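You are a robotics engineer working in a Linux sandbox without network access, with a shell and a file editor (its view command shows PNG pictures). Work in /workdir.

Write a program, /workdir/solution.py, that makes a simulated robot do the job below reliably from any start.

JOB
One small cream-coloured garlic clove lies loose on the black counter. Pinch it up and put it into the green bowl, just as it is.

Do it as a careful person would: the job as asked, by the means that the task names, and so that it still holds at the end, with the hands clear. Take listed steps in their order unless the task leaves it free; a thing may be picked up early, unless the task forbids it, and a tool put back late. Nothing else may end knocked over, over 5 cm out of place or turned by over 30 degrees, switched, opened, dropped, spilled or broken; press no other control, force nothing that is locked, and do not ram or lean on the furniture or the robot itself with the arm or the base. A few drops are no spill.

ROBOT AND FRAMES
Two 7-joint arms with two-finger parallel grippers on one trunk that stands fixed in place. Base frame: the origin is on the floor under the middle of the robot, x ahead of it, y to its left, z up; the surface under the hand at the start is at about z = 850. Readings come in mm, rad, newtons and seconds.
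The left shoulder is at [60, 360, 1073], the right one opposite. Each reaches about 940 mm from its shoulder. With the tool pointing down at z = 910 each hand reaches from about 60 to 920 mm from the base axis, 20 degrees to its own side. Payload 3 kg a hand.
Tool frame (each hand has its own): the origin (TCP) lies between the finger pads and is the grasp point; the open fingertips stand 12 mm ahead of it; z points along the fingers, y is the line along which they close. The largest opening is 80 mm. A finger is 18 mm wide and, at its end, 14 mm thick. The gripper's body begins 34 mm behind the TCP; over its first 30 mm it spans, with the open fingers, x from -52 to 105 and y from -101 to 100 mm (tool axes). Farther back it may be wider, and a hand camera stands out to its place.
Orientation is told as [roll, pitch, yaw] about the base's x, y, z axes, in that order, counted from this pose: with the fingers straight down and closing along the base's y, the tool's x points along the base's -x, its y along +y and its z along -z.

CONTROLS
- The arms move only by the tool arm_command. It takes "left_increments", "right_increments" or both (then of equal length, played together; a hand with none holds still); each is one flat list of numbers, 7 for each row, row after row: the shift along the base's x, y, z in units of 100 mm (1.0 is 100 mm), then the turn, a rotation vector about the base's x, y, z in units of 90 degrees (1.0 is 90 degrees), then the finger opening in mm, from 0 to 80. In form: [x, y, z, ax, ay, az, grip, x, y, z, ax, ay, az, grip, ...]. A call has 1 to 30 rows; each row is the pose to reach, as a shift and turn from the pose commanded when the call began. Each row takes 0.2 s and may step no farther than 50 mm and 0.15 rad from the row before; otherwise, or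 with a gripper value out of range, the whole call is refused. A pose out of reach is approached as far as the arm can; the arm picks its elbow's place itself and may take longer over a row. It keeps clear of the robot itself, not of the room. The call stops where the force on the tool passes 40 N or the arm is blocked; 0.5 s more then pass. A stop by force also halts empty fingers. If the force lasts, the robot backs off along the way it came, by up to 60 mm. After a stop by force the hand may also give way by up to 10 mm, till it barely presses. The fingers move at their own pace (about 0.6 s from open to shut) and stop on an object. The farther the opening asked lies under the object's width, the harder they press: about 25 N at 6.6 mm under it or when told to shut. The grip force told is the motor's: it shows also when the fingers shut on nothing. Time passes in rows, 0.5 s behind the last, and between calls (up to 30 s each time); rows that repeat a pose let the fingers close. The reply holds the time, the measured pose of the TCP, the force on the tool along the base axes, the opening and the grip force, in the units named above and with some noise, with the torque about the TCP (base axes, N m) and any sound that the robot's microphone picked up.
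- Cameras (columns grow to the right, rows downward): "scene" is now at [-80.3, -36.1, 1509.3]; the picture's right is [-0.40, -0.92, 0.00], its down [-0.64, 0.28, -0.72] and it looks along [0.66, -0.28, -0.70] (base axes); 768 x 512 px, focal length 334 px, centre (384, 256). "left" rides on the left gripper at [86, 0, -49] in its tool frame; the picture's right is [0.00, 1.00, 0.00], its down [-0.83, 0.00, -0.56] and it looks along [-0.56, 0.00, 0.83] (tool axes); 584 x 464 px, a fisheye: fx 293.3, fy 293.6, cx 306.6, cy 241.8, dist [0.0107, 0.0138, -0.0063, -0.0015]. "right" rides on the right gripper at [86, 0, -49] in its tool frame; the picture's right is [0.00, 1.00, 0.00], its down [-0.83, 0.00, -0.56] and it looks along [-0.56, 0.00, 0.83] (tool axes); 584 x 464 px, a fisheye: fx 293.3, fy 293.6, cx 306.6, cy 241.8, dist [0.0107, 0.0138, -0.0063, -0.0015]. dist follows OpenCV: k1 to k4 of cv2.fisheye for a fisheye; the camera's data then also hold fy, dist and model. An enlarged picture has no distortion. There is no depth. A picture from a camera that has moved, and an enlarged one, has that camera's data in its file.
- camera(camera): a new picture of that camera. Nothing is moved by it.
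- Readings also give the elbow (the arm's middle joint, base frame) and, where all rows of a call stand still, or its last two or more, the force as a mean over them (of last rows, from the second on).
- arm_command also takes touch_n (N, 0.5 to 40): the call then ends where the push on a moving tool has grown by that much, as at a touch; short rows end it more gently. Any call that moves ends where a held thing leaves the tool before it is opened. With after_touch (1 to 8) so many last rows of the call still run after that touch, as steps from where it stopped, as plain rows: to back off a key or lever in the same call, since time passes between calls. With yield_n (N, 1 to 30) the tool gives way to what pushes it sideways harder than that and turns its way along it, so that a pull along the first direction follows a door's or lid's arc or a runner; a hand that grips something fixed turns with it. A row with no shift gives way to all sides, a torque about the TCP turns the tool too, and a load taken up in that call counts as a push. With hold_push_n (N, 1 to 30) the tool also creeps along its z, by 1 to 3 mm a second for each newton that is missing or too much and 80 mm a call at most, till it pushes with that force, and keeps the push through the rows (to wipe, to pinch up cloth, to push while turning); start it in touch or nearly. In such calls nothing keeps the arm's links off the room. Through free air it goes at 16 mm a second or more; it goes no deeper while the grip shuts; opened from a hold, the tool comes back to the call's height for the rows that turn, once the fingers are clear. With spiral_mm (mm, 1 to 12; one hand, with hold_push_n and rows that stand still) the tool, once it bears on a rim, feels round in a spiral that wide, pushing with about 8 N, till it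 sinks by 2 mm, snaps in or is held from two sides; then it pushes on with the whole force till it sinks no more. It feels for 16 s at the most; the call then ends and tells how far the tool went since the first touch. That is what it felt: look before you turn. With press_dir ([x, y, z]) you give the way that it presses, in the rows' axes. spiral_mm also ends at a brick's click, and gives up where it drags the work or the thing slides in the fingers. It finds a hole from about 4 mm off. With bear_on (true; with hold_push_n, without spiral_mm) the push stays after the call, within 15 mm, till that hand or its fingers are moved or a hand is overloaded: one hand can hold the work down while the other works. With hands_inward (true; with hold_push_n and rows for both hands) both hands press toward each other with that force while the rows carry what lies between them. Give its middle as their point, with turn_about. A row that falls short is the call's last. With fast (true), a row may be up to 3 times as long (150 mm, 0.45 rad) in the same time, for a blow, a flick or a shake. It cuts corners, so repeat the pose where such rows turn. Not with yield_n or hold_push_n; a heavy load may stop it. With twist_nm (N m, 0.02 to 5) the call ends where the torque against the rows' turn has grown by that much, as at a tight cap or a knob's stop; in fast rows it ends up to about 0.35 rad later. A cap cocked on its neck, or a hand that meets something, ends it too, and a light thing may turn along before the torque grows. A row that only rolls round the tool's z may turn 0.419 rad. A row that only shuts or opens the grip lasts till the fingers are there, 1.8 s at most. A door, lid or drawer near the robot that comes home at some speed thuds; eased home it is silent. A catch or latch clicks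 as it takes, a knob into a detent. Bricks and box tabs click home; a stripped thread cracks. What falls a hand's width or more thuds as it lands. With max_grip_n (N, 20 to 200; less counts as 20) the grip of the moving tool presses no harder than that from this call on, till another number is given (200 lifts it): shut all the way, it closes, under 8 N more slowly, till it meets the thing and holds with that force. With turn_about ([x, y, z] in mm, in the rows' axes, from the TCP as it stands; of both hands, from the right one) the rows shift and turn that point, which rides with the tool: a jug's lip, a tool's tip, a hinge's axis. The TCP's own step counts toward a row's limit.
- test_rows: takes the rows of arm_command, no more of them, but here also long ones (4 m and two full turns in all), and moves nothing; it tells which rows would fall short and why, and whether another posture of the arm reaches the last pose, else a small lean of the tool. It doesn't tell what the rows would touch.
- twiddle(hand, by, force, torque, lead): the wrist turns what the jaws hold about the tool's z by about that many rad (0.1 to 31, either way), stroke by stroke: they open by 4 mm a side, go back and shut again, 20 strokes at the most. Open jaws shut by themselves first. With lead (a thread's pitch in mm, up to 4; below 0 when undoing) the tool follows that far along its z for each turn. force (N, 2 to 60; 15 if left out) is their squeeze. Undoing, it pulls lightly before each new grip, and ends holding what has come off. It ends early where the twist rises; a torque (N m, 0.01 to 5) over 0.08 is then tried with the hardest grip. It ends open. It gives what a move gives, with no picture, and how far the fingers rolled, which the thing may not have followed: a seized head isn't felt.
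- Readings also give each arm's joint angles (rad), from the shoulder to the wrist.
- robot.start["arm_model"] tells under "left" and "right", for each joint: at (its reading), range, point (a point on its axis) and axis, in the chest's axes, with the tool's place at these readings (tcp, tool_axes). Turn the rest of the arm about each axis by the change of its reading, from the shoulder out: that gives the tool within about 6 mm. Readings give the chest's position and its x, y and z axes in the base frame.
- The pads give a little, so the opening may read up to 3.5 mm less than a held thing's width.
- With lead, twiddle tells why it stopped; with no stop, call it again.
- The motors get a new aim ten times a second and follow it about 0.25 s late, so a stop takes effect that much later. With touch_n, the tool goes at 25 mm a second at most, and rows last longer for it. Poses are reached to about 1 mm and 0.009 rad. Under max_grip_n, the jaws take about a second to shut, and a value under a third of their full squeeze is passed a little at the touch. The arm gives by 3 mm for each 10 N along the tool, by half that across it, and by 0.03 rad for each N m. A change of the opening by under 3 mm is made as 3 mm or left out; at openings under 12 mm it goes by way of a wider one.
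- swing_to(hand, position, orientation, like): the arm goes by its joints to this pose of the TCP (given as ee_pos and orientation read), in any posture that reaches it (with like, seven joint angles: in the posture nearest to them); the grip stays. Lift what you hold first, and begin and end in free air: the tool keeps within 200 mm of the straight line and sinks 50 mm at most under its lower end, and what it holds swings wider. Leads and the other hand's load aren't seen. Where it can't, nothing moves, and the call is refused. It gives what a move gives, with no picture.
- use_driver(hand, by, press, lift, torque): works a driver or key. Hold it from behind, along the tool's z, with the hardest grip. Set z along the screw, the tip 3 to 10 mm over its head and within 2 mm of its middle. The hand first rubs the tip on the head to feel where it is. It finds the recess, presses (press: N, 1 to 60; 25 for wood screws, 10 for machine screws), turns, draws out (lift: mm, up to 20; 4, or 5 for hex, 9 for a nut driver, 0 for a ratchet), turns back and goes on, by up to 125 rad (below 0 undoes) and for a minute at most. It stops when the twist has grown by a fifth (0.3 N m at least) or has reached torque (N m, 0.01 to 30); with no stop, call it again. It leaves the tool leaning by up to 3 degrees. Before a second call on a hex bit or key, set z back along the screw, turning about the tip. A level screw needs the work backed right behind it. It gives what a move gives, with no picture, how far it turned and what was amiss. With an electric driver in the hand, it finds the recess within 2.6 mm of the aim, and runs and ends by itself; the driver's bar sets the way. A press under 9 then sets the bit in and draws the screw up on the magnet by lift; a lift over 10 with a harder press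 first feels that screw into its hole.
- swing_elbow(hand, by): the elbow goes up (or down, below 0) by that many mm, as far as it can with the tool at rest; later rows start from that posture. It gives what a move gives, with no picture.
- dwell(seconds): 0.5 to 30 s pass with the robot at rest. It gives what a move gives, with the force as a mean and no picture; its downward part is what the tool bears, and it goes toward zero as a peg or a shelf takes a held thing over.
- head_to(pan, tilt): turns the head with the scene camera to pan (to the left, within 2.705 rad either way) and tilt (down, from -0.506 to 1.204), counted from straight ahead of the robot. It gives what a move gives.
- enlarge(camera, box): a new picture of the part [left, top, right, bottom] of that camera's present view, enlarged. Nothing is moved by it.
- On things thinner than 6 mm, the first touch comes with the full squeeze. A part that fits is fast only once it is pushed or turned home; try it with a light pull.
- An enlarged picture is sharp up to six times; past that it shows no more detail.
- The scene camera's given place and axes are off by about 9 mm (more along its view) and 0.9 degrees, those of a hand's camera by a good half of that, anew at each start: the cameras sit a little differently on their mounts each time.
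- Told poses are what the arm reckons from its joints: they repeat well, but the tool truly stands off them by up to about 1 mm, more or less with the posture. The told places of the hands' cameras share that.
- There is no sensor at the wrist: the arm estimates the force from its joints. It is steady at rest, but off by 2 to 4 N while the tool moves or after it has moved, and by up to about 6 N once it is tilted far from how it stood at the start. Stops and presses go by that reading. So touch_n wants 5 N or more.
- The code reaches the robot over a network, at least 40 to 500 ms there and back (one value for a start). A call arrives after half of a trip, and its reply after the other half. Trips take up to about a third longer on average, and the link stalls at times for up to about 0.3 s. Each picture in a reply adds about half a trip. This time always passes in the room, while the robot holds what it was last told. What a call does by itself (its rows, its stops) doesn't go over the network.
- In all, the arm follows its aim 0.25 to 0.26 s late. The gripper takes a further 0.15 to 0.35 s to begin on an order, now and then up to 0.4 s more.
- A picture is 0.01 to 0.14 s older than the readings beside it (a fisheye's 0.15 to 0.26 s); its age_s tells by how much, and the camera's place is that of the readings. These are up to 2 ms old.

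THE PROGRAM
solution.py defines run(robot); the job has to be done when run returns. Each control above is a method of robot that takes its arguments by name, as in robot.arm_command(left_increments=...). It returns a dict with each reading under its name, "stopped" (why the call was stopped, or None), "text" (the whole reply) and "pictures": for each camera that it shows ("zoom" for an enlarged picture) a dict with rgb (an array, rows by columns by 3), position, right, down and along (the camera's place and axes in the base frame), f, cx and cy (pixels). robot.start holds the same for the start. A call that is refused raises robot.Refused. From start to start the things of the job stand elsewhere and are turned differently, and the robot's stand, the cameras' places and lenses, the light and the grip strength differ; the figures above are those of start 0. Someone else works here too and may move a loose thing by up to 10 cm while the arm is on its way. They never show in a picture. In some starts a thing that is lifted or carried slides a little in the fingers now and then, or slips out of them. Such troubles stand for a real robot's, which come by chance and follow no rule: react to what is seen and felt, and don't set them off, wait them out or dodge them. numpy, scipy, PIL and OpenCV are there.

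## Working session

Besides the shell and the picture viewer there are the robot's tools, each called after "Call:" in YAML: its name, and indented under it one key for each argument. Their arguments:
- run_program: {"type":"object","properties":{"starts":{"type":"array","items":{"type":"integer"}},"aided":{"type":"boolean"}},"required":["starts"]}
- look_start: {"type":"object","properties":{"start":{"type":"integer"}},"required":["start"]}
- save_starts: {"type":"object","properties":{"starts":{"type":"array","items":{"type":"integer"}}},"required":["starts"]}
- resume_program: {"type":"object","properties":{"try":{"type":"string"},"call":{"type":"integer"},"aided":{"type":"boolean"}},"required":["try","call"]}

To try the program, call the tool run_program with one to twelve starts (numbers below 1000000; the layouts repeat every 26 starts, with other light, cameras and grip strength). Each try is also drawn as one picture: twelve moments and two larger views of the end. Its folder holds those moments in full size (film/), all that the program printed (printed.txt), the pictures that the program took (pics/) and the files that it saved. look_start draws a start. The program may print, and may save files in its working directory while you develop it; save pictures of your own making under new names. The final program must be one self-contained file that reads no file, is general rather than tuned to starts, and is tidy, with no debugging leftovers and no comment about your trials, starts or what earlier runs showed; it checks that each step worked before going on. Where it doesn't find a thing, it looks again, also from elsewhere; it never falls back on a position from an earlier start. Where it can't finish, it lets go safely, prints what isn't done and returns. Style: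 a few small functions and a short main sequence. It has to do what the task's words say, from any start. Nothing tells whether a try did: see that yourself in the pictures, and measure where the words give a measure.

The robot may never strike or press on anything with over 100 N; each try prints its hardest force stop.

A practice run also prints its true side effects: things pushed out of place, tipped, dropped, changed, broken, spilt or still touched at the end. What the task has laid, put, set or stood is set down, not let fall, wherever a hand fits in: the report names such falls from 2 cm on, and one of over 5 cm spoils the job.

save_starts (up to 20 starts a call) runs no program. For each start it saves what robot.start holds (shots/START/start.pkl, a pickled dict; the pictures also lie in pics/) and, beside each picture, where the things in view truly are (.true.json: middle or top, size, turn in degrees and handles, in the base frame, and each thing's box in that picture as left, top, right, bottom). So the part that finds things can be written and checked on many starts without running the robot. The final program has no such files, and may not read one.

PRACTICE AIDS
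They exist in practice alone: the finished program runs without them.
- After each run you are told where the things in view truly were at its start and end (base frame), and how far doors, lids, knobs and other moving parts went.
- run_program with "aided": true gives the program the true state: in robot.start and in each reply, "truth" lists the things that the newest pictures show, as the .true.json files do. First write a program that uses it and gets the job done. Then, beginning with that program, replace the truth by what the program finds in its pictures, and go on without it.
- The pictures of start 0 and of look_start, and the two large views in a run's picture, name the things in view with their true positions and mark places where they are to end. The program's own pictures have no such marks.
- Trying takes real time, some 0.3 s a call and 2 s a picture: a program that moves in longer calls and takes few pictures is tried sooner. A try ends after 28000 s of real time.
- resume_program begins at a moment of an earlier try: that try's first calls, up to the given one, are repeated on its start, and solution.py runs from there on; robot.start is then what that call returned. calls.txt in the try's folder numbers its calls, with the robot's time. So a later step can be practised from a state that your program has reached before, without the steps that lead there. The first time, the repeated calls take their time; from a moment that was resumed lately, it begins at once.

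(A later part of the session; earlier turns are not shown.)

View /workdir/g.png

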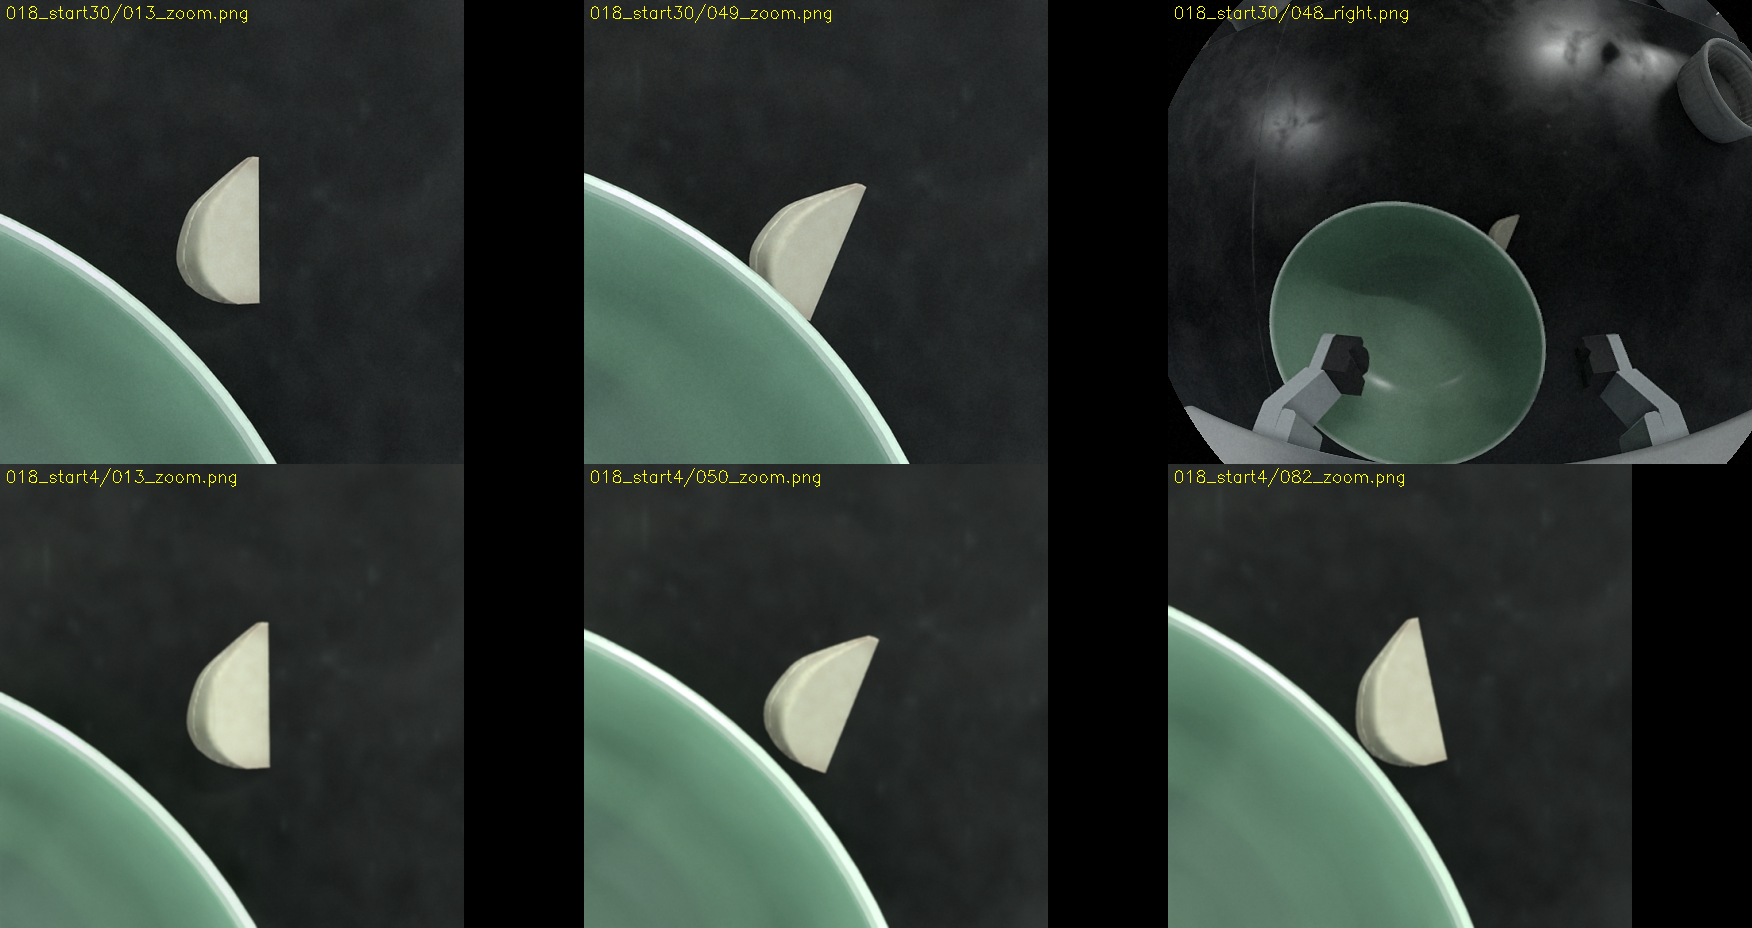

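```bash
cd /workdir && cat main.py
```

```text
"""Pinch a loose garlic clove off the counter and set it down in the green bowl."""
from collections import namedtuple
from itertools import product

import cv2
import numpy as np
from scipy.optimize import least_squares
from scipy.spatial import cKDTree
from scipy.spatial.transform import Rotation

# Lengths are in mm, angles in rad and forces in N. Places of an arm are those of the left one.
COUNTER_Z = 850.0
WORK_AREA = np.array([[230.0, -600.0], [850.0, 600.0]])
UP = np.array([0.0, 0.0, 1.0])
SHOULDER = np.array([60.0, 360.0])
PARK = np.array([450.0, 450.0, 1200.0])
HEAD_VIEWS = [(0.0, 0.85), (0.4, 0.85), (-0.4, 0.85)]
SEARCH_PLACES = np.array([(440, 0), (440, -180), (620, -150), (640, 60), (640, 280), (440, 220)], float)
ATTEMPTS = 8

# The hand, in its tool frame.
TIP_AHEAD = 12.0
TIP_HALF_WIDTH = 9.0
BODY_BEHIND = 34.0
CAMERA_AT = np.array([86.0, 0.0, -49.0])
CAMERA_TILT = 0.59
METAL_TIP = np.array([[8.7, 9.0, 12.0], [8.7, 13.7, 12.0], [8.7, 13.7, -1.0], [8.7, 9.0, -1.0]])
FINGER_BOXES = [((-9, 0, -7), (9, 14, 12)), ((-11, 9, -34), (11, 27, -7))]
BODY_BOXES = [((-21, -101, -60), (21, 101, -34)), ((-30, -101, -115), (30, 101, -60)),
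              ((-54, -16, -83), (-30, 16, -46)), ((72, -16, -90), (110, 16, -48)),
              ((30, -6, -100), (80, 6, -70))]
GRIP_STEP = 3.0
YAWS = np.radians(np.arange(-105, 106, 5))
LEANS = (0.0, 0.2, -0.2, 0.4, -0.4, 0.6)

Bowl = namedtuple("Bowl", "xy radius height")
Clove = namedtuple("Clove", "xy footprint")
Pose = namedtuple("Pose", "position yaw lean")
Grasp = namedtuple("Grasp", "above down opening")


class Setback(Exception):
    """A step of the job didn't work."""


def check(worked, otherwise):
    if not worked:
        raise Setback(otherwise)


def distance(a, b):
    return np.linalg.norm(a - b, axis=-1)


# ---------------------------------------------------------------- camera geometry

def camera_axes(pic):
    return np.array([pic["right"], pic["down"], pic["along"]])


def bend(pic, angle):
    """How far from the picture's centre, in focal lengths, a ray that far off the axis shows."""
    if pic.get("model") != "fisheye":
        return np.tan(np.minimum(angle, 1.5))
    return angle * np.polyval([*pic["dist"][::-1], 1.0], angle ** 2)


def project(pic, points):
    """The pixels at which points of the base frame show."""
    local = (points - pic["position"]) @ camera_axes(pic).T
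    off = np.hypot(local[..., 0], local[..., 1]) + 1e-9
    flat = local[..., :2] * (bend(pic, np.arctan2(off, local[..., 2])) / off)[..., None]
    return flat * [pic["f"], pic.get("fy", pic["f"])] + [pic["cx"], pic["cy"]]


def rays(pic, pixels):
    """The unit vectors of the base frame along which these pixels look."""
    flat = (pixels - np.array([pic["cx"], pic["cy"]])) / [pic["f"], pic.get("fy", pic["f"])]
    off = np.linalg.norm(flat, axis=-1, keepdims=True) + 1e-9
    angles = np.linspace(0.0, 1.5, 1500)
    angle = np.interp(off, bend(pic, angles), angles)
    return np.concatenate([flat / off * np.sin(angle), np.cos(angle)], axis=-1) @ camera_axes(pic)


def top_view(pic, low, high, height, grain=1.0):
    """The picture laid flat at a height over the counter: the colour and the x, y of each cell."""
    xy = np.moveaxis(np.mgrid[low[0]:high[0]:grain, low[1]:high[1]:grain], 0, -1)
    pixels = project(pic, np.insert(xy, 2, COUNTER_Z + height, axis=-1)).astype(np.float32)
    return cv2.remap(pic["rgb"], pixels, None, cv2.INTER_LINEAR), xy


# ---------------------------------------------------------------- finding things

def disc(width):
    return cv2.getStructuringElement(cv2.MORPH_ELLIPSE, (int(width) | 1,) * 2)


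def green_mask(rgb):
    """The bowl's pixels, with its paler rim and without its dim glow on the counter."""
    smooth = cv2.GaussianBlur(rgb.astype(np.float32), (0, 0), 1.0)
    red, green, blue = np.moveaxis(np.log(smooth + 12.0), -1, 0)
    tint = np.minimum(green - (red + blue) / 2, green - red + 0.05)
    glaze = ((tint > 0.135) & (smooth[..., 1] > 30)).astype(np.uint8)
    glaze = cv2.morphologyEx(glaze, cv2.MORPH_OPEN, disc(3))
    rim = (tint > 0.075) & (smooth[..., 1] > 55) & (cv2.dilate(glaze, disc(9)) > 0)
    return cv2.morphologyEx(glaze | rim, cv2.MORPH_CLOSE, disc(5))


def green_outline(pic):
    """The downward rays that graze the largest green thing in a picture."""
    outlines, _ = cv2.findContours(green_mask(pic["rgb"]), cv2.RETR_EXTERNAL, cv2.CHAIN_APPROX_NONE)
    outline = max(outlines, key=cv2.contourArea, default=None)
    if outline is None or cv2.contourArea(outline) < 400:
        return np.empty((0, 3))
    sight = rays(pic, cv2.convexHull(outline)[:, 0].astype(float))
    return sight[sight[:, 2] < -0.05]


def crossings(pic, sight, top):
    """Where rays cross the levels from the counter up to `top`."""
    drop = COUNTER_Z + np.linspace(0.0, top, 18)[:, None] - pic["position"][2]
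    return pic["position"] + (drop / sight[:, 2])[..., None] * sight


def outside_wall(bowl, points):
    """How far sideways points lie outside the bowl's rounded wall."""
    share = np.clip((points[..., 2] - COUNTER_Z) / bowl.height, 0.0, 1.0)
    return distance(points[..., :2], bowl.xy) - bowl.radius * (1.0 - 0.45 * (1.0 - share) ** 2.3)


def misses(bowl, pic, sight):
    """How far each ray passes outside the bowl."""
    return outside_wall(bowl, crossings(pic, sight, bowl.height)).min(axis=0)


def find_bowl(pic):
    """A round bowl, nearly as high as its radius, fitted to the green outline, or None."""
    sight = green_outline(pic)
    if len(sight) < 10:
        return None

    def shaped(params):
        return Bowl(params[:2], params[2], 0.9 * params[2])

    middle, radius = cv2.minEnclosingCircle(crossings(pic, sight, 60.0)[-1, :, :2].astype(np.float32))
    params = np.array([*middle, np.clip(radius, 50.0, 100.0)])
    for scale in (6.0, 1.5):
        fit = least_squares(lambda p: misses(shaped(p), pic, sight), params, loss="cauchy", f_scale=scale)
        params = fit.x
    return shaped(params) if 45 < params[2] < 110 and np.median(np.abs(fit.fun)) < 3.0 else None


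def bowl_has_moved(pic, bowl):
    """Whether green shows below the camera where the bowl shouldn't be."""
    sight = green_outline(pic)
    return np.sum(misses(bowl, pic, sight[sight[:, 2] < -0.5]) > 12) > 3


def find_cloves(pic, low, high, grain=1.0):
    """The pale, clove-sized spots with dark counter round them, the most clove-like first."""
    rgb, xy = top_view(pic, low, high, 3.0, grain)
    grey = cv2.GaussianBlur(rgb.mean(axis=2).astype(np.float32), (0, 0), 0.8)
    grey[cv2.dilate(green_mask(rgb), disc(3 / grain)) > 0] = np.percentile(grey, 25)
    window = np.ones((int(41 / grain),) * 2, np.uint8)
    relief = cv2.morphologyEx(grey, cv2.MORPH_TOPHAT, window)
    pale = (relief > 20) & (relief > 0.33 * cv2.dilate(relief, window))
    _, labels, stats, _ = cv2.connectedComponentsWithStats(pale.astype(np.uint8))
    areas = stats[:, cv2.CC_STAT_AREA] * grain ** 2
    found = []
    for label in np.flatnonzero((areas > 120) & (areas < 750)):
        spot = labels == label
        apart = cv2.distanceTransform((~spot).astype(np.uint8), cv2.DIST_L2, 3) * grain
        contrast = np.median(grey[spot]) / (np.percentile(grey[(apart > 3) & (apart < 8)], 92) + 5)
        width, length = sorted(cv2.minAreaRect(xy[spot].astype(np.float32))[1])
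        colour = rgb[spot].mean(axis=0)
        if width > 8 and 17 < length < 46 and contrast > 1.4 and np.ptp(colour) < 0.35 * colour.max():
            oddness = abs(np.log(areas[label] / 320)) + 1 / contrast
            found.append((oddness, Clove(xy[spot].mean(axis=0), xy[spot])))
    return [clove for _, clove in sorted(found, key=lambda entry: entry[0])]


def find_clove_near(pic, xy, reach, grain=1.0):
    """The most clove-like spot of the work area within `reach` of a place, or None."""
    for clove in find_cloves(pic, xy - reach - 25, xy + reach + 25, grain):
        if distance(clove.xy, xy) < reach and np.all(clove.xy == np.clip(clove.xy, *WORK_AREA)):
            return clove
    return None


def find_clutter(pic, xy):
    """The places round xy that are taken by pale things wider than a clove."""
    rgb, cells = top_view(pic, xy - 85, xy + 85, 0.0, 2.0)
    grey = cv2.GaussianBlur(rgb.mean(axis=2), (0, 0), 1.0)
    pale = (grey > 1.5 * np.percentile(grey, 25) + 18) & (green_mask(rgb) == 0)
    return cells[cv2.morphologyEx(pale.astype(np.uint8), cv2.MORPH_OPEN, disc(11)) > 0]


def clove_lies_in(pic, bowl):
    """Whether a clove-sized spot on the bowl's floor is cream instead of green."""
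    rgb, xy = top_view(pic, bowl.xy - bowl.radius, bowl.xy + bowl.radius, 12.0)
    red, green, _ = np.moveaxis(np.log(cv2.GaussianBlur(rgb, (0, 0), 1.0) + 12.0), -1, 0)
    floor = distance(xy, bowl.xy) < 0.65 * bowl.radius
    cream = floor & (green - red < 0.5 * np.median((green - red)[floor]))
    return cv2.morphologyEx(cream.astype(np.uint8), cv2.MORPH_OPEN, disc(7)).sum() > 120


def match_fingertip(pic, corners):
    """How well a finger's metal tip is found near where it should show, and the ray to its end."""
    grey = np.where(green_mask(pic["rgb"]), 25, pic["rgb"].mean(axis=2)).astype(np.float32)
    pixels = project(pic, corners)
    left, top = np.floor(pixels.min(axis=0)).astype(int) - 8
    right, bottom = np.ceil(pixels.max(axis=0)).astype(int) + [8, -4]
    model = np.zeros((bottom - top, right - left), np.float32)
    cv2.fillConvexPoly(model, np.round((pixels - [left, top]) * 16).astype(np.int32), 1.0, shift=4)
    slack = 40
    area = grey[top - slack:bottom + slack, left - slack:right + slack]
    _, score, _, best = cv2.minMaxLoc(cv2.matchTemplate(area, model, cv2.TM_CCOEFF_NORMED))
    return score, rays(pic, pixels[:2].mean(axis=0) + best - slack)


# ---------------------------------------------------------------- the hand

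def tool_axes(yaw, lean):
    """Fingers down, leant about their closing line (over 0: the camera rises), then turned."""
    return Rotation.from_euler("ZY", [yaw, lean]).as_matrix() @ np.diag([-1.0, 1.0, -1.0])


def between(start, end, share):
    return Pose(*(a + share * (b - a) for a, b in zip(start, end)))


def raised(pose, by):
    return pose._replace(position=pose.position + by * UP)


class Hand:
    """One arm with its gripper and its camera."""

    def __init__(self, robot, side):
        self.robot, self.side, self.reply = robot, side, robot.start
        self.mirror = np.array([1.0, 1.0 if side == "left" else -1.0, 1.0])
        self.shoulder = SHOULDER * self.mirror[:2]
        self.opening = 80.0
        self.tips_seen = {}

    def read(self, name):
        return np.array(self.reply[f"{self.side}_{name}"], dtype=float)

    @property
    def pose(self):
        _, lean, yaw = self.read("orientation")
        return Pose(self.read("ee_pos"), yaw, lean)

    @property
    def axes(self):
        return Rotation.from_euler("xyz", self.read("orientation")).as_matrix() @ tool_axes(0, 0)

    def rows(self, poses):
        rows = []
        for pose in poses:
            turn = Rotation.from_matrix(tool_axes(pose.yaw, pose.lean) @ self.axes.T).as_rotvec()
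            rows += [*(pose.position - self.pose.position) / 100, *turn / (np.pi / 2), self.opening]
        return {f"{self.side}_increments": [float(value) for value in rows]}

    def reaches(self, *poses):
        way = [between(self.pose, poses[0], share) for share in (0.25, 0.5, 0.75)]
        return "fall short" not in self.robot.test_rows(**self.rows([*way, *poses]))["text"]

    def move(self, pose, step=40.0, **options):
        """Go straight to a pose, by `step` a row. Tells whether the hand got there."""
        turn = abs(pose.yaw - self.pose.yaw) + abs(pose.lean - self.pose.lean)
        count = int(max(distance(pose.position, self.pose.position) / step, turn / 0.13)) + 1
        if count > 22:
            return all(self.move(goal, step, **options) for goal in (between(self.pose, pose, 0.5), pose))
        way = [between(self.pose, pose, (row + 1) / count) for row in range(count)]
        self.reply = self.robot.arm_command(**self.rows(way), **options)
        return not self.reply["stopped"] and distance(self.pose.position, pose.position) < 6

    def land(self, pose, doubt):
        """Sink till something is touched, slowly within `doubt` of a pose. Tells how far over it."""
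        if self.move(raised(pose, doubt), step=5, touch_n=7):
            self.move(raised(pose, -doubt - 3), step=1.5, touch_n=5)
        return self.pose.position[2] - pose.position[2]

    def grip(self, opening):
        self.opening = float(np.clip(opening, 0.0, 80.0))
        row = {f"{self.side}_increments": [0.0] * 6 + [self.opening]}
        self.reply = self.robot.arm_command(**row, max_grip_n=20)

    def squeeze(self):
        """How far something between the pads keeps them from the opening asked."""
        return self.read("finger_gap") - self.opening

    def holds(self):
        return self.squeeze() > 1.0

    def look(self):
        """A picture of the hand's camera. Open fingertips in it tell where the camera truly sits."""
        pic = self.robot.camera(camera=self.side)["pictures"][self.side]
        position, axes = self.pose.position, self.axes
        for finger in (-1, 1) if self.opening > 60 else ():
            corners = (METAL_TIP + [0, self.read("finger_gap") / 2, 0]) * [1, finger, 1]
            score, ray = match_fingertip(pic, position + corners @ axes.T)
            if score > self.tips_seen.get(finger, [0.88])[0]:
                from_camera = corners[:2].mean(axis=0) + (position - pic["position"]) @ axes
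                self.tips_seen[finger] = (score, from_camera, ray @ axes)
        return self.corrected(pic)

    def zoom(self, pic, xy):
        """An enlarged picture of the counter round a place in `pic`."""
        middle = project(pic, np.append(xy, COUNTER_Z))
        middle = np.clip(middle, 60, np.array(pic["rgb"].shape[1::-1]) - 60)
        box = [int(value) for value in (*(middle - 60), *(middle + 60))]
        return self.corrected(self.robot.enlarge(camera=self.side, box=box)["pictures"]["zoom"])

    def corrected(self, pic):
        """The picture with its camera shifted so that the rays to the fingertips meet them."""
        weight, pull = 0.002 * np.eye(3), np.zeros(3)
        for _, from_camera, ray in self.tips_seen.values():
            across = np.eye(3) - np.outer(ray, ray)
            weight, pull = weight + across, pull + across @ from_camera
        return dict(pic, position=pic["position"] + self.axes @ np.linalg.solve(weight, pull))

    def look_down_at(self, xy, height):
        """A picture of a place from straight above, or from nearer the robot if that is too far."""
        for lean in (CAMERA_TILT, CAMERA_TILT / 2, 0.0):
            camera = np.append(xy, COUNTER_Z) - height * tool_axes(0, lean - CAMERA_TILT)[:, 2]
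            pose = Pose(camera - tool_axes(0, lean) @ CAMERA_AT, 0.0, lean)
            pose.position[2] = max(pose.position[2], COUNTER_Z + 110)
            if self.reaches(pose):
                break
        self.move(pose)
        return self.look()

    def park(self):
        self.move(Pose(PARK * self.mirror, 0.0, 0.0))


# ---------------------------------------------------------------- planning

def box_points(boxes):
    grids = [np.meshgrid(*(np.linspace(a, b, int((b - a) / 8) + 2) for a, b in zip(*box))) for box in boxes]
    return np.concatenate([np.stack(grid, axis=-1).reshape(-1, 3) for grid in grids])


FINGER_POINTS, BODY_POINTS = box_points(FINGER_BOXES), box_points(BODY_BOXES)


def swept_points(grasp, top):
    """The points lower than `top` that the hand passes on its way down to a grasp."""
    finger = FINGER_POINTS + [0, grasp.opening / 2, 0]
    points = np.concatenate([finger, finger * [1, -1, 1], BODY_POINTS])
    points = points @ tool_axes(grasp.down.yaw, grasp.down.lean).T
    points = points[points[:, 2] + grasp.down.position[2] < COUNTER_Z + top]
    way = points + np.linspace(grasp.down.position, grasp.above.position, 9)[:, None]
    return way[way[..., 2] < COUNTER_Z + top]


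def clearance(grasp, bowl):
    """The least room between the hand and the bowl."""
    way = swept_points(grasp, bowl.height + 15)
    return np.maximum(outside_wall(bowl, way), way[:, 2] - COUNTER_Z - bowl.height).min()


def heading(yaw):
    """The level directions of the hand: ahead, and along the closing line."""
    return np.array([[np.cos(yaw), np.sin(yaw)], [-np.sin(yaw), np.cos(yaw)]])


def width(clove, yaw):
    return np.ptp(clove.footprint @ heading(yaw)[1])


def unsteadiness(clove, yaw):
    """How poor a pinch is at this yaw. It is best end to end, where no pad meets the thin edge."""
    length = max(width(clove, other) for other in YAWS)
    skew = abs(np.log(width(clove, yaw + 0.1) / width(clove, yaw - 0.1))) / 0.2
    return 3 * skew + 3 * (1 - width(clove, yaw) / length)


def make_grasp(clove, yaw, lean, bowl):
    """Fingertips on the counter, with the pads' lowest parts facing the clove's sharper side."""
    ahead, across = (clove.footprint @ heading(yaw).T).T
    sharper = min(ahead[across < across.min() + 1], ahead[across > across.max() - 1], key=len)
    middle = np.array([sharper.mean(), (across.min() + across.max()) / 2]) @ heading(yaw)
    axes = tool_axes(yaw, lean)
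    low_part = axes @ [-0.8 * TIP_HALF_WIDTH * np.tanh(lean / 0.3), 0, TIP_AHEAD]
    height = TIP_AHEAD * np.cos(lean) + TIP_HALF_WIDTH * abs(np.sin(lean))
    down = np.append(middle - low_part[:2], COUNTER_Z + height)
    above = down - axes[:, 2] * (bowl.height + 20) / np.cos(lean)
    return Grasp(Pose(above, yaw, lean), Pose(down, yaw, lean), np.ptp(across) + 11)


def plan_grasp(hand, clove, bowl, clutter, failed):
    """The steadiest grasp in reach that leaves room to the things around and is unlike failed ones."""
    near_clutter, ranked = cKDTree(clutter), []
    for yaw in YAWS:
        base_cost = unsteadiness(clove, yaw) + 0.1 * abs(yaw)
        base_cost += sum(max(0, 1 - abs(yaw - other.down.yaw) / 0.5) for other in failed)
        for lean in LEANS:
            grasp = make_grasp(clove, yaw, lean, bowl)
            room = clearance(grasp, bowl)
            free = near_clutter.query(swept_points(grasp, 44)[:, :2], distance_upper_bound=8)[0].min()
            if room > 2:
                ranked.append((base_cost + 2.5 * abs(lean) + max(0, 12 - room) / 4 + max(0, 8 - free) / 4, grasp))
    for _, grasp in sorted(ranked, key=lambda entry: entry[0])[:40]:
        if hand.reaches(grasp.above, grasp.down):
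            return grasp
    raise Setback("the hand finds no free way to the clove")


def plan_release(hand, bowl):
    """The pose in reach, near the bowl's middle, in which the gripper's body meets the rim."""
    inward = (hand.shoulder - bowl.xy) / distance(hand.shoulder, bowl.xy)
    for lean, shift in product((0.0, -0.1), (0, 12, 24)):
        pose = Pose(np.append(bowl.xy + shift * inward, COUNTER_Z + bowl.height - BODY_BEHIND), 0.0, lean)
        if hand.reaches(raised(pose, 66), pose):
            return pose
    raise Setback("the bowl is out of reach")


# ---------------------------------------------------------------- the steps of the job

def survey(robot):
    """The rough places of those of the clove and the bowl that the head's camera sees."""
    seen = {}
    for pan, tilt in HEAD_VIEWS:
        robot.head_to(pan=pan, tilt=tilt)
        pic = robot.camera(camera="scene")["pictures"]["scene"]
        things = {"bowl": find_bowl(pic), "clove": next(iter(find_cloves(pic, *WORK_AREA)), None)}
        seen = {name: thing.xy for name, thing in things.items() if thing} | seen
        if len(seen) == 2:
            break
    return seen


def search(hand, name, seen):
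    """Home in on the clove or the bowl from above: where it was last seen, else all over the counter."""
    hint = [seen[name]] if name in seen else []
    for xy in [*hint, *SEARCH_PLACES * hand.mirror[:2]]:
        for _ in range(4):
            pic = hand.look_down_at(xy, 300 if name == "bowl" else 200)
            thing = find_bowl(pic) if name == "bowl" else find_clove_near(pic, xy, 170)
            if thing is None:
                break
            if distance(thing.xy, xy) < 35:
                seen[name] = thing.xy
                return thing, pic
            xy = thing.xy
    raise Setback(f"the {name} isn't found")


def hover_over_clove(hand, bowl, seen, failed):
    """Choose a grasp, go above it and make sure that nothing has moved meanwhile."""
    clove, pic = search(hand, "clove", seen)
    clove = find_clove_near(hand.zoom(pic, clove.xy), clove.xy, 10, grain=0.25)
    check(clove, "the clove doesn't show in the close view")
    check(not bowl_has_moved(pic, bowl), "the bowl has moved")
    grasp = plan_grasp(hand, clove, bowl, find_clutter(pic, clove.xy), failed)
    hand.opening = grasp.opening
    check(hand.move(grasp.above), "the hand didn't get above the clove")
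    pic = hand.look()
    check(not bowl_has_moved(pic, bowl), "the bowl has moved")
    check(find_clove_near(pic, clove.xy, 6), "the clove has moved")
    return grasp


def close_gently(hand):
    """Close in small steps till the clove is held. Gives up if a finger climbs its sloping side."""
    level = hand.pose.position[2]
    while hand.opening > 5 + GRIP_STEP:
        hand.grip(hand.opening - GRIP_STEP)
        if hand.reply["stopped"] or hand.pose.position[2] > level + 0.9:
            return False
        if hand.squeeze() > 2.8:
            return True
    return False


def pinch_up(hand, grasp):
    """Set the fingertips on the counter beside the clove, pinch and lift. Tells whether it is held."""
    pinched = abs(hand.land(grasp.down, doubt=4)) < 3.5 and close_gently(hand)
    if not pinched:
        hand.grip(grasp.opening)
    return hand.move(grasp.above, step=12) and pinched and hand.holds()


def carry_over_bowl(hand, bowl, seen):
    """Bring the clove over the bowl, following it if it has moved. Gives the pose to let go in."""
    for _ in range(4):
        release = plan_release(hand, bowl)
        check(hand.move(raised(release, 66), step=25) and hand.holds(), "the clove didn't get to the bowl")
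        aim, bowl = bowl.xy, find_bowl(hand.look()) or search(hand, "bowl", seen)[0]
        seen["bowl"] = bowl.xy
        if distance(bowl.xy, aim) < 10:
            return plan_release(hand, bowl)
    raise Setback("the bowl doesn't stay in place")


def let_go(hand):
    hand.grip(hand.opening + 15)
    hand.move(raised(hand.pose, 80), step=15)
    hand.grip(80)


def set_down(hand, release):
    """Lower the clove as deep as the hand goes into the bowl and let go there."""
    height = hand.land(release, doubt=8)
    if abs(height) > 8 or not hand.holds():
        hand.move(raised(release, 66), step=15)
        raise Setback("the clove didn't get down into the bowl")
    let_go(hand)


def recover(hand, grasp):
    """Lay a clove that is still held back where it was taken, and open the hand."""
    if hand.holds():
        hand.move(grasp.above, step=25)
        hand.land(grasp.down, doubt=4)
        let_go(hand)
    hand.grip(80)


def run(robot):
    hands = [Hand(robot, "left"), Hand(robot, "right")]
    seen, failed, grasp = {}, [], None
    for _ in range(ATTEMPTS):
        for hand in hands:
            hand.park()
        seen |= survey(robot)
        hand = min(hands, key=lambda h: max((distance(xy, h.shoulder) for xy in seen.values()), default=0))
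        try:
            bowl, pic = search(hand, "bowl", seen)
            if not (grasp and clove_lies_in(pic, bowl)):
                grasp = hover_over_clove(hand, bowl, seen, failed)
                if not pinch_up(hand, grasp):
                    failed.append(grasp)
                    raise Setback("the pinch didn't take the clove")
                set_down(hand, carry_over_bowl(hand, bowl, seen))
                bowl, pic = search(hand, "bowl", seen)
                check(clove_lies_in(pic, bowl), "the clove doesn't show in the bowl")
            hand.park()
            print("Done: the clove lies in the green bowl.")
            return
        except (Setback, robot.Refused) as trouble:
            print(f"Setback: {trouble}.")
            recover(hand, grasp)
    hand.park()
    print("Not done: the clove has not been put into the green bowl.")
```

```bash
cd /workdir && cat dev.py && cat show.py && cat exp8.py && cat ana8.py && ls && ls runs
```

```text
# ================= DEV WRAPPER =================
import pickle, time as _time
_run = run
class _Log:
    def __init__(s, robot):
        s._r = robot; s.start = robot.start; s.Refused = robot.Refused; s.n = 0; s.pics = []; s.prev = {}
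    def __getattr__(s, name):
        f = getattr(s._r, name)
        def call(**kw):
            r = f(**kw); s.n += 1
            if name == 'arm_command':
                side = 'left' if 'left_increments' in kw else 'right'
                rows = kw[side + '_increments']
                opt = {k: v for k, v in kw.items() if 'incr' not in k}
                print(f"{s.n:3d} t{r['time']:.1f} {side[0]} n{len(rows)//7} {opt} pos {r[side+'_ee_pos']} ori {r[side+'_orientation']} F {r[side+'_ft_force']} ask {rows[-1]:.1f} gap {r[side+'_finger_gap']} gf {r[side+'_gripper_force']} {r['stopped'] or ''} {r.get('heard','')}")
            elif name == 'test_rows':
                if 'fall short' in r['text']: print(f"{s.n:3d} test: {r['text'][:200]}")
            for t in r.get('truth', []):
                t.setdefault('size', [0]); k = (t['name'], tuple(t['size']))
                if k in s.prev and np.linalg.norm(np.array(t['centre']) - s.prev[k]) > 3 and t['size'][0] != 15:
                    print(f"{s.n:3d}    TRUTH {t['name']} {s.prev[k]} -> {t['centre']} yaw {t['yaw']} tilt {t['tilt']}")
                s.prev[k] = np.array(t['centre'])
            return r
        return call
def _trace(name, show):
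    f = globals()[name]
    def g(*a, **k):
        t = _time.process_time(); r = f(*a, **k)
        print(f"      {name} -> {show(r)} ({_time.process_time()-t:.1f}s)")
        _KEEP.append((name, [x for x in a if not isinstance(x, Hand)], r))
        return r
    globals()[name] = g
_KEEP = []
np.set_printoptions(precision=1, suppress=True, linewidth=200)
_trace('find_bowl', lambda b: b and f"{b.xy} R {b.radius:.1f}")
_trace('find_clove_near', lambda c: c and f"{c.xy}")
_trace('survey', str)
_trace('bowl_has_moved', str)
_trace('clove_lies_in', str)
_trace('find_clutter', len)
_trace('plan_grasp', lambda g: f"{g.down.position} yaw {np.degrees(g.down.yaw):.0f} lean {np.degrees(g.down.lean):.0f} op {g.opening:.1f}")
def _plain(x):
    if isinstance(x, _Log): return None
    if hasattr(x, '_asdict'): return {k: _plain(v) for k, v in x._asdict().items()}
    if isinstance(x, (list, tuple)): return [_plain(v) for v in x]
    return x
def run(robot):
    import io, contextlib
    buf = io.StringIO()
    try:
        with contextlib.redirect_stdout(buf):
            _run(_Log(robot))
    finally:
        open('log.txt', 'w').write(buf.getvalue())
        import re
        L = buf.getvalue().splitlines()
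        print('\n'.join(l[:150] for l in L if re.search(r'plan_grasp|Setback|Done|Not done|TRUTH (bowl|ram)|pop|thud', l)))
        print(*[l for l in L if 'TRUTH garlic' in l][-2:], sep='\n')
        pickle.dump(_plain(_KEEP), open('keep.pkl', 'wb'))
import sys,glob,re
for d in sorted(glob.glob(f'runs/{sys.argv[1]}_*'),key=lambda s:int(s.split('start')[1])):
    print('==',d)
    for l in open(d+'/log.txt'):
        if re.search(sys.argv[2] if len(sys.argv)>2 else r'plan_grasp|Setback|Done|Not done|TRUTH (bowl|ram)|test:|Error|left the|pop|thud',l): print(l.rstrip()[:230])


import json, random
def husks(hand):
    g = [t for t in hand.reply.get('truth', []) if 'garlic' in t['name']]
    return sorted(g, key=lambda t: (t['name'] != 'garlic husk', t['size'][0]))
def run(robot):
    hands = [Hand(robot, 'left'), Hand(robot, 'right')]
    for h in hands: h.park()
    seen = survey(robot); H = hands[1]
    rnd = random.Random(int(robot.start['left_ee_pos'][0] * 10) + SEED)
    c, pic = search(H, 'clove', seen)
    c = find_clove_near(H.zoom(pic, c.xy), c.xy, 10, grain=0.25)
    H.move(raised(H.pose, 1))
    t = husks(H)[0]; home = np.array(t['centre'][:2])
    local = (c.footprint - t['centre'][:2]) @ heading(np.radians(t['yaw'] + 90)).T
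    bowl = Bowl(np.array([0, 0.]), 76, 68)
    out = []; first = True
    for dyaw, lift, lean, along in trials(rnd, round(robot.start['left_ee_pos'][0])):
        t = husks(H)[0]; y0 = np.radians((t['yaw'] + 90 + 180) % 360 - 180)
        if abs(t['tilt'] - 90) > 5 or t['centre'][2] != 856 or distance(home, t['centre'][:2]) > 60: print('clove lost', t['centre']); break
        fp = local @ heading(y0) + t['centre'][:2]
        yaw = y0 + np.radians(dyaw + rnd.uniform(-1, 1))
        if abs(yaw) > 1.85: yaw -= np.pi * np.sign(yaw)
        g = make_grasp(Clove(fp.mean(0), fp), yaw, np.radians(lean), bowl)
        down = g.down._replace(position=g.down.position + np.r_[heading(y0)[1] * along, 0])
        H.opening = g.opening - 3 + rnd.uniform(-.5, .5)
        H.move(raised(down, 16))
        if first: H.grip(H.opening); first = False
        dz = H.land(down, 3); zt = H.pose.position[2]
        if lift: H.move(raised(H.pose, lift))
        z0 = H.pose.position[2]; steps = []; heard = []
        ok = False
        while H.opening > 8:
            H.grip(H.opening - 3); heard += [H.reply['heard']] if 'heard' in H.reply else []
            steps.append([round(H.opening, 1), float(H.read('finger_gap')), float(H.read('gripper_force')), round(H.pose.position[2] - z0, 1), H.read('ft_force').tolist()])
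            if H.reply['stopped'] or H.pose.position[2] > z0 + 0.9: break
            if H.squeeze() > 2.8: ok = True; break
        stop = H.reply['stopped']; ori = H.read('orientation').tolist()
        y1 = np.radians((husks(H)[0]['yaw'] + 90 + 180) % 360 - 180)
        if ok and abs(y1) > 0.15 and abs(yaw - y1) < 1.85:
            p = H.pose; H.move(raised(p, 4)); H.move(raised(p, 2)._replace(yaw=p.yaw - y1))
        H.grip(H.read('finger_gap') + 7); H.move(raised(H.pose, 16))
        hs = husks(H)
        out.append(dict(s=[dyaw, lift, lean, along], dz=round(dz, 1), z0=z0, up=round(z0 - zt, 1), ok=ok, W=round(np.ptp(fp @ heading(yaw)[1]), 1), turn=round(np.degrees(y1 - y0)), heard=heard, stop=stop and stop[:90], steps=steps[-3:], ori=ori, husks=[(h['centre'], h['yaw'], h['tilt']) for h in hs]))
        if heard: print('HEARD', heard, out[-1]['s']); break
    json.dump(out, open('out.json', 'w'))
    print(len(out), 'pinches', sum(bool(o['stop']) for o in out), 'stops', sum(not o['ok'] for o in out), 'not ok')
    H.move(raised(H.pose, 300))
import json,glob,sys,collections
import numpy as np
S=collections.defaultdict(list)
for r in sys.argv[1:]:
  for f in glob.glob(f'runs/{r}_*/out.json'):
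    for o in json.load(open(f)): o['f']=f.split('/')[1]; S[(o['s'][0],o['s'][2],o['s'][3])].append(o)
def tag(o): return ('P' if o['heard'] else '')+('S' if o['stop'] else '')+('' if o['ok'] else 'x')+('t' if abs(o['turn'])>8 else '')
for k,v in sorted(S.items()):
    v.sort(key=lambda o:o['up'])
    if all(o['s'][1]==0 for o in v): print(k,len(v),dict(collections.Counter(tag(o) for o in v)),'rise max',max(s[3] for o in v for s in o['steps']),'mean %.2f'%np.mean([o['steps'][-1][3] for o in v]),'gf %.1f'%np.mean([o['steps'][-1][2] for o in v]))
    else: print(k,' '.join(f"{o['up']}{tag(o)}" for o in v))
ana6.py
ana8.py
dev.py
exp3.py
exp4.py
exp5.py
exp6.py
exp7.py
exp8.py
g.png
grid.py
handfig.py
lib0.py
m1.png
m2.png
main.py
main_old.py
mont.py
pics
runs
shots
show.py
solution.py
start0
summ.py
t1.py
t2.py
t3.py
vision.py
002_start0
003_start0
004_start0
005_start0
006_start0
007_start0
008_start1
008_start10
008_start11
008_start12
008_start2
008_start3
008_start4
008_start5
008_start6
008_start7
008_start8
008_start9
009_start0
010_start0
011_start0
011_start4
012_start1
012_start10
012_start11
012_start12
012_start2
012_start3
012_start5
012_start6
012_start7
012_start8
012_start9
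013_start0
013_start10
013_start11
013_start12
013_start2
013_start3
013_start32
013_start5
013_start6
013_start7
013_start8
013_start9
014_start0
014_start10
014_start2
014_start5
014_start6
014_start8
015_start0
015_start10
015_start2
015_start5
015_start6
015_start8
016_start0
016_start10
016_start2
016_start5
016_start6
016_start8
017_start0
017_start10
017_start2
017_start5
017_start6
017_start8
018_start10
018_start27
018_start28
018_start29
018_start30
018_start31
018_start32
018_start33
018_start34
018_start37
018_start38
018_start4
```

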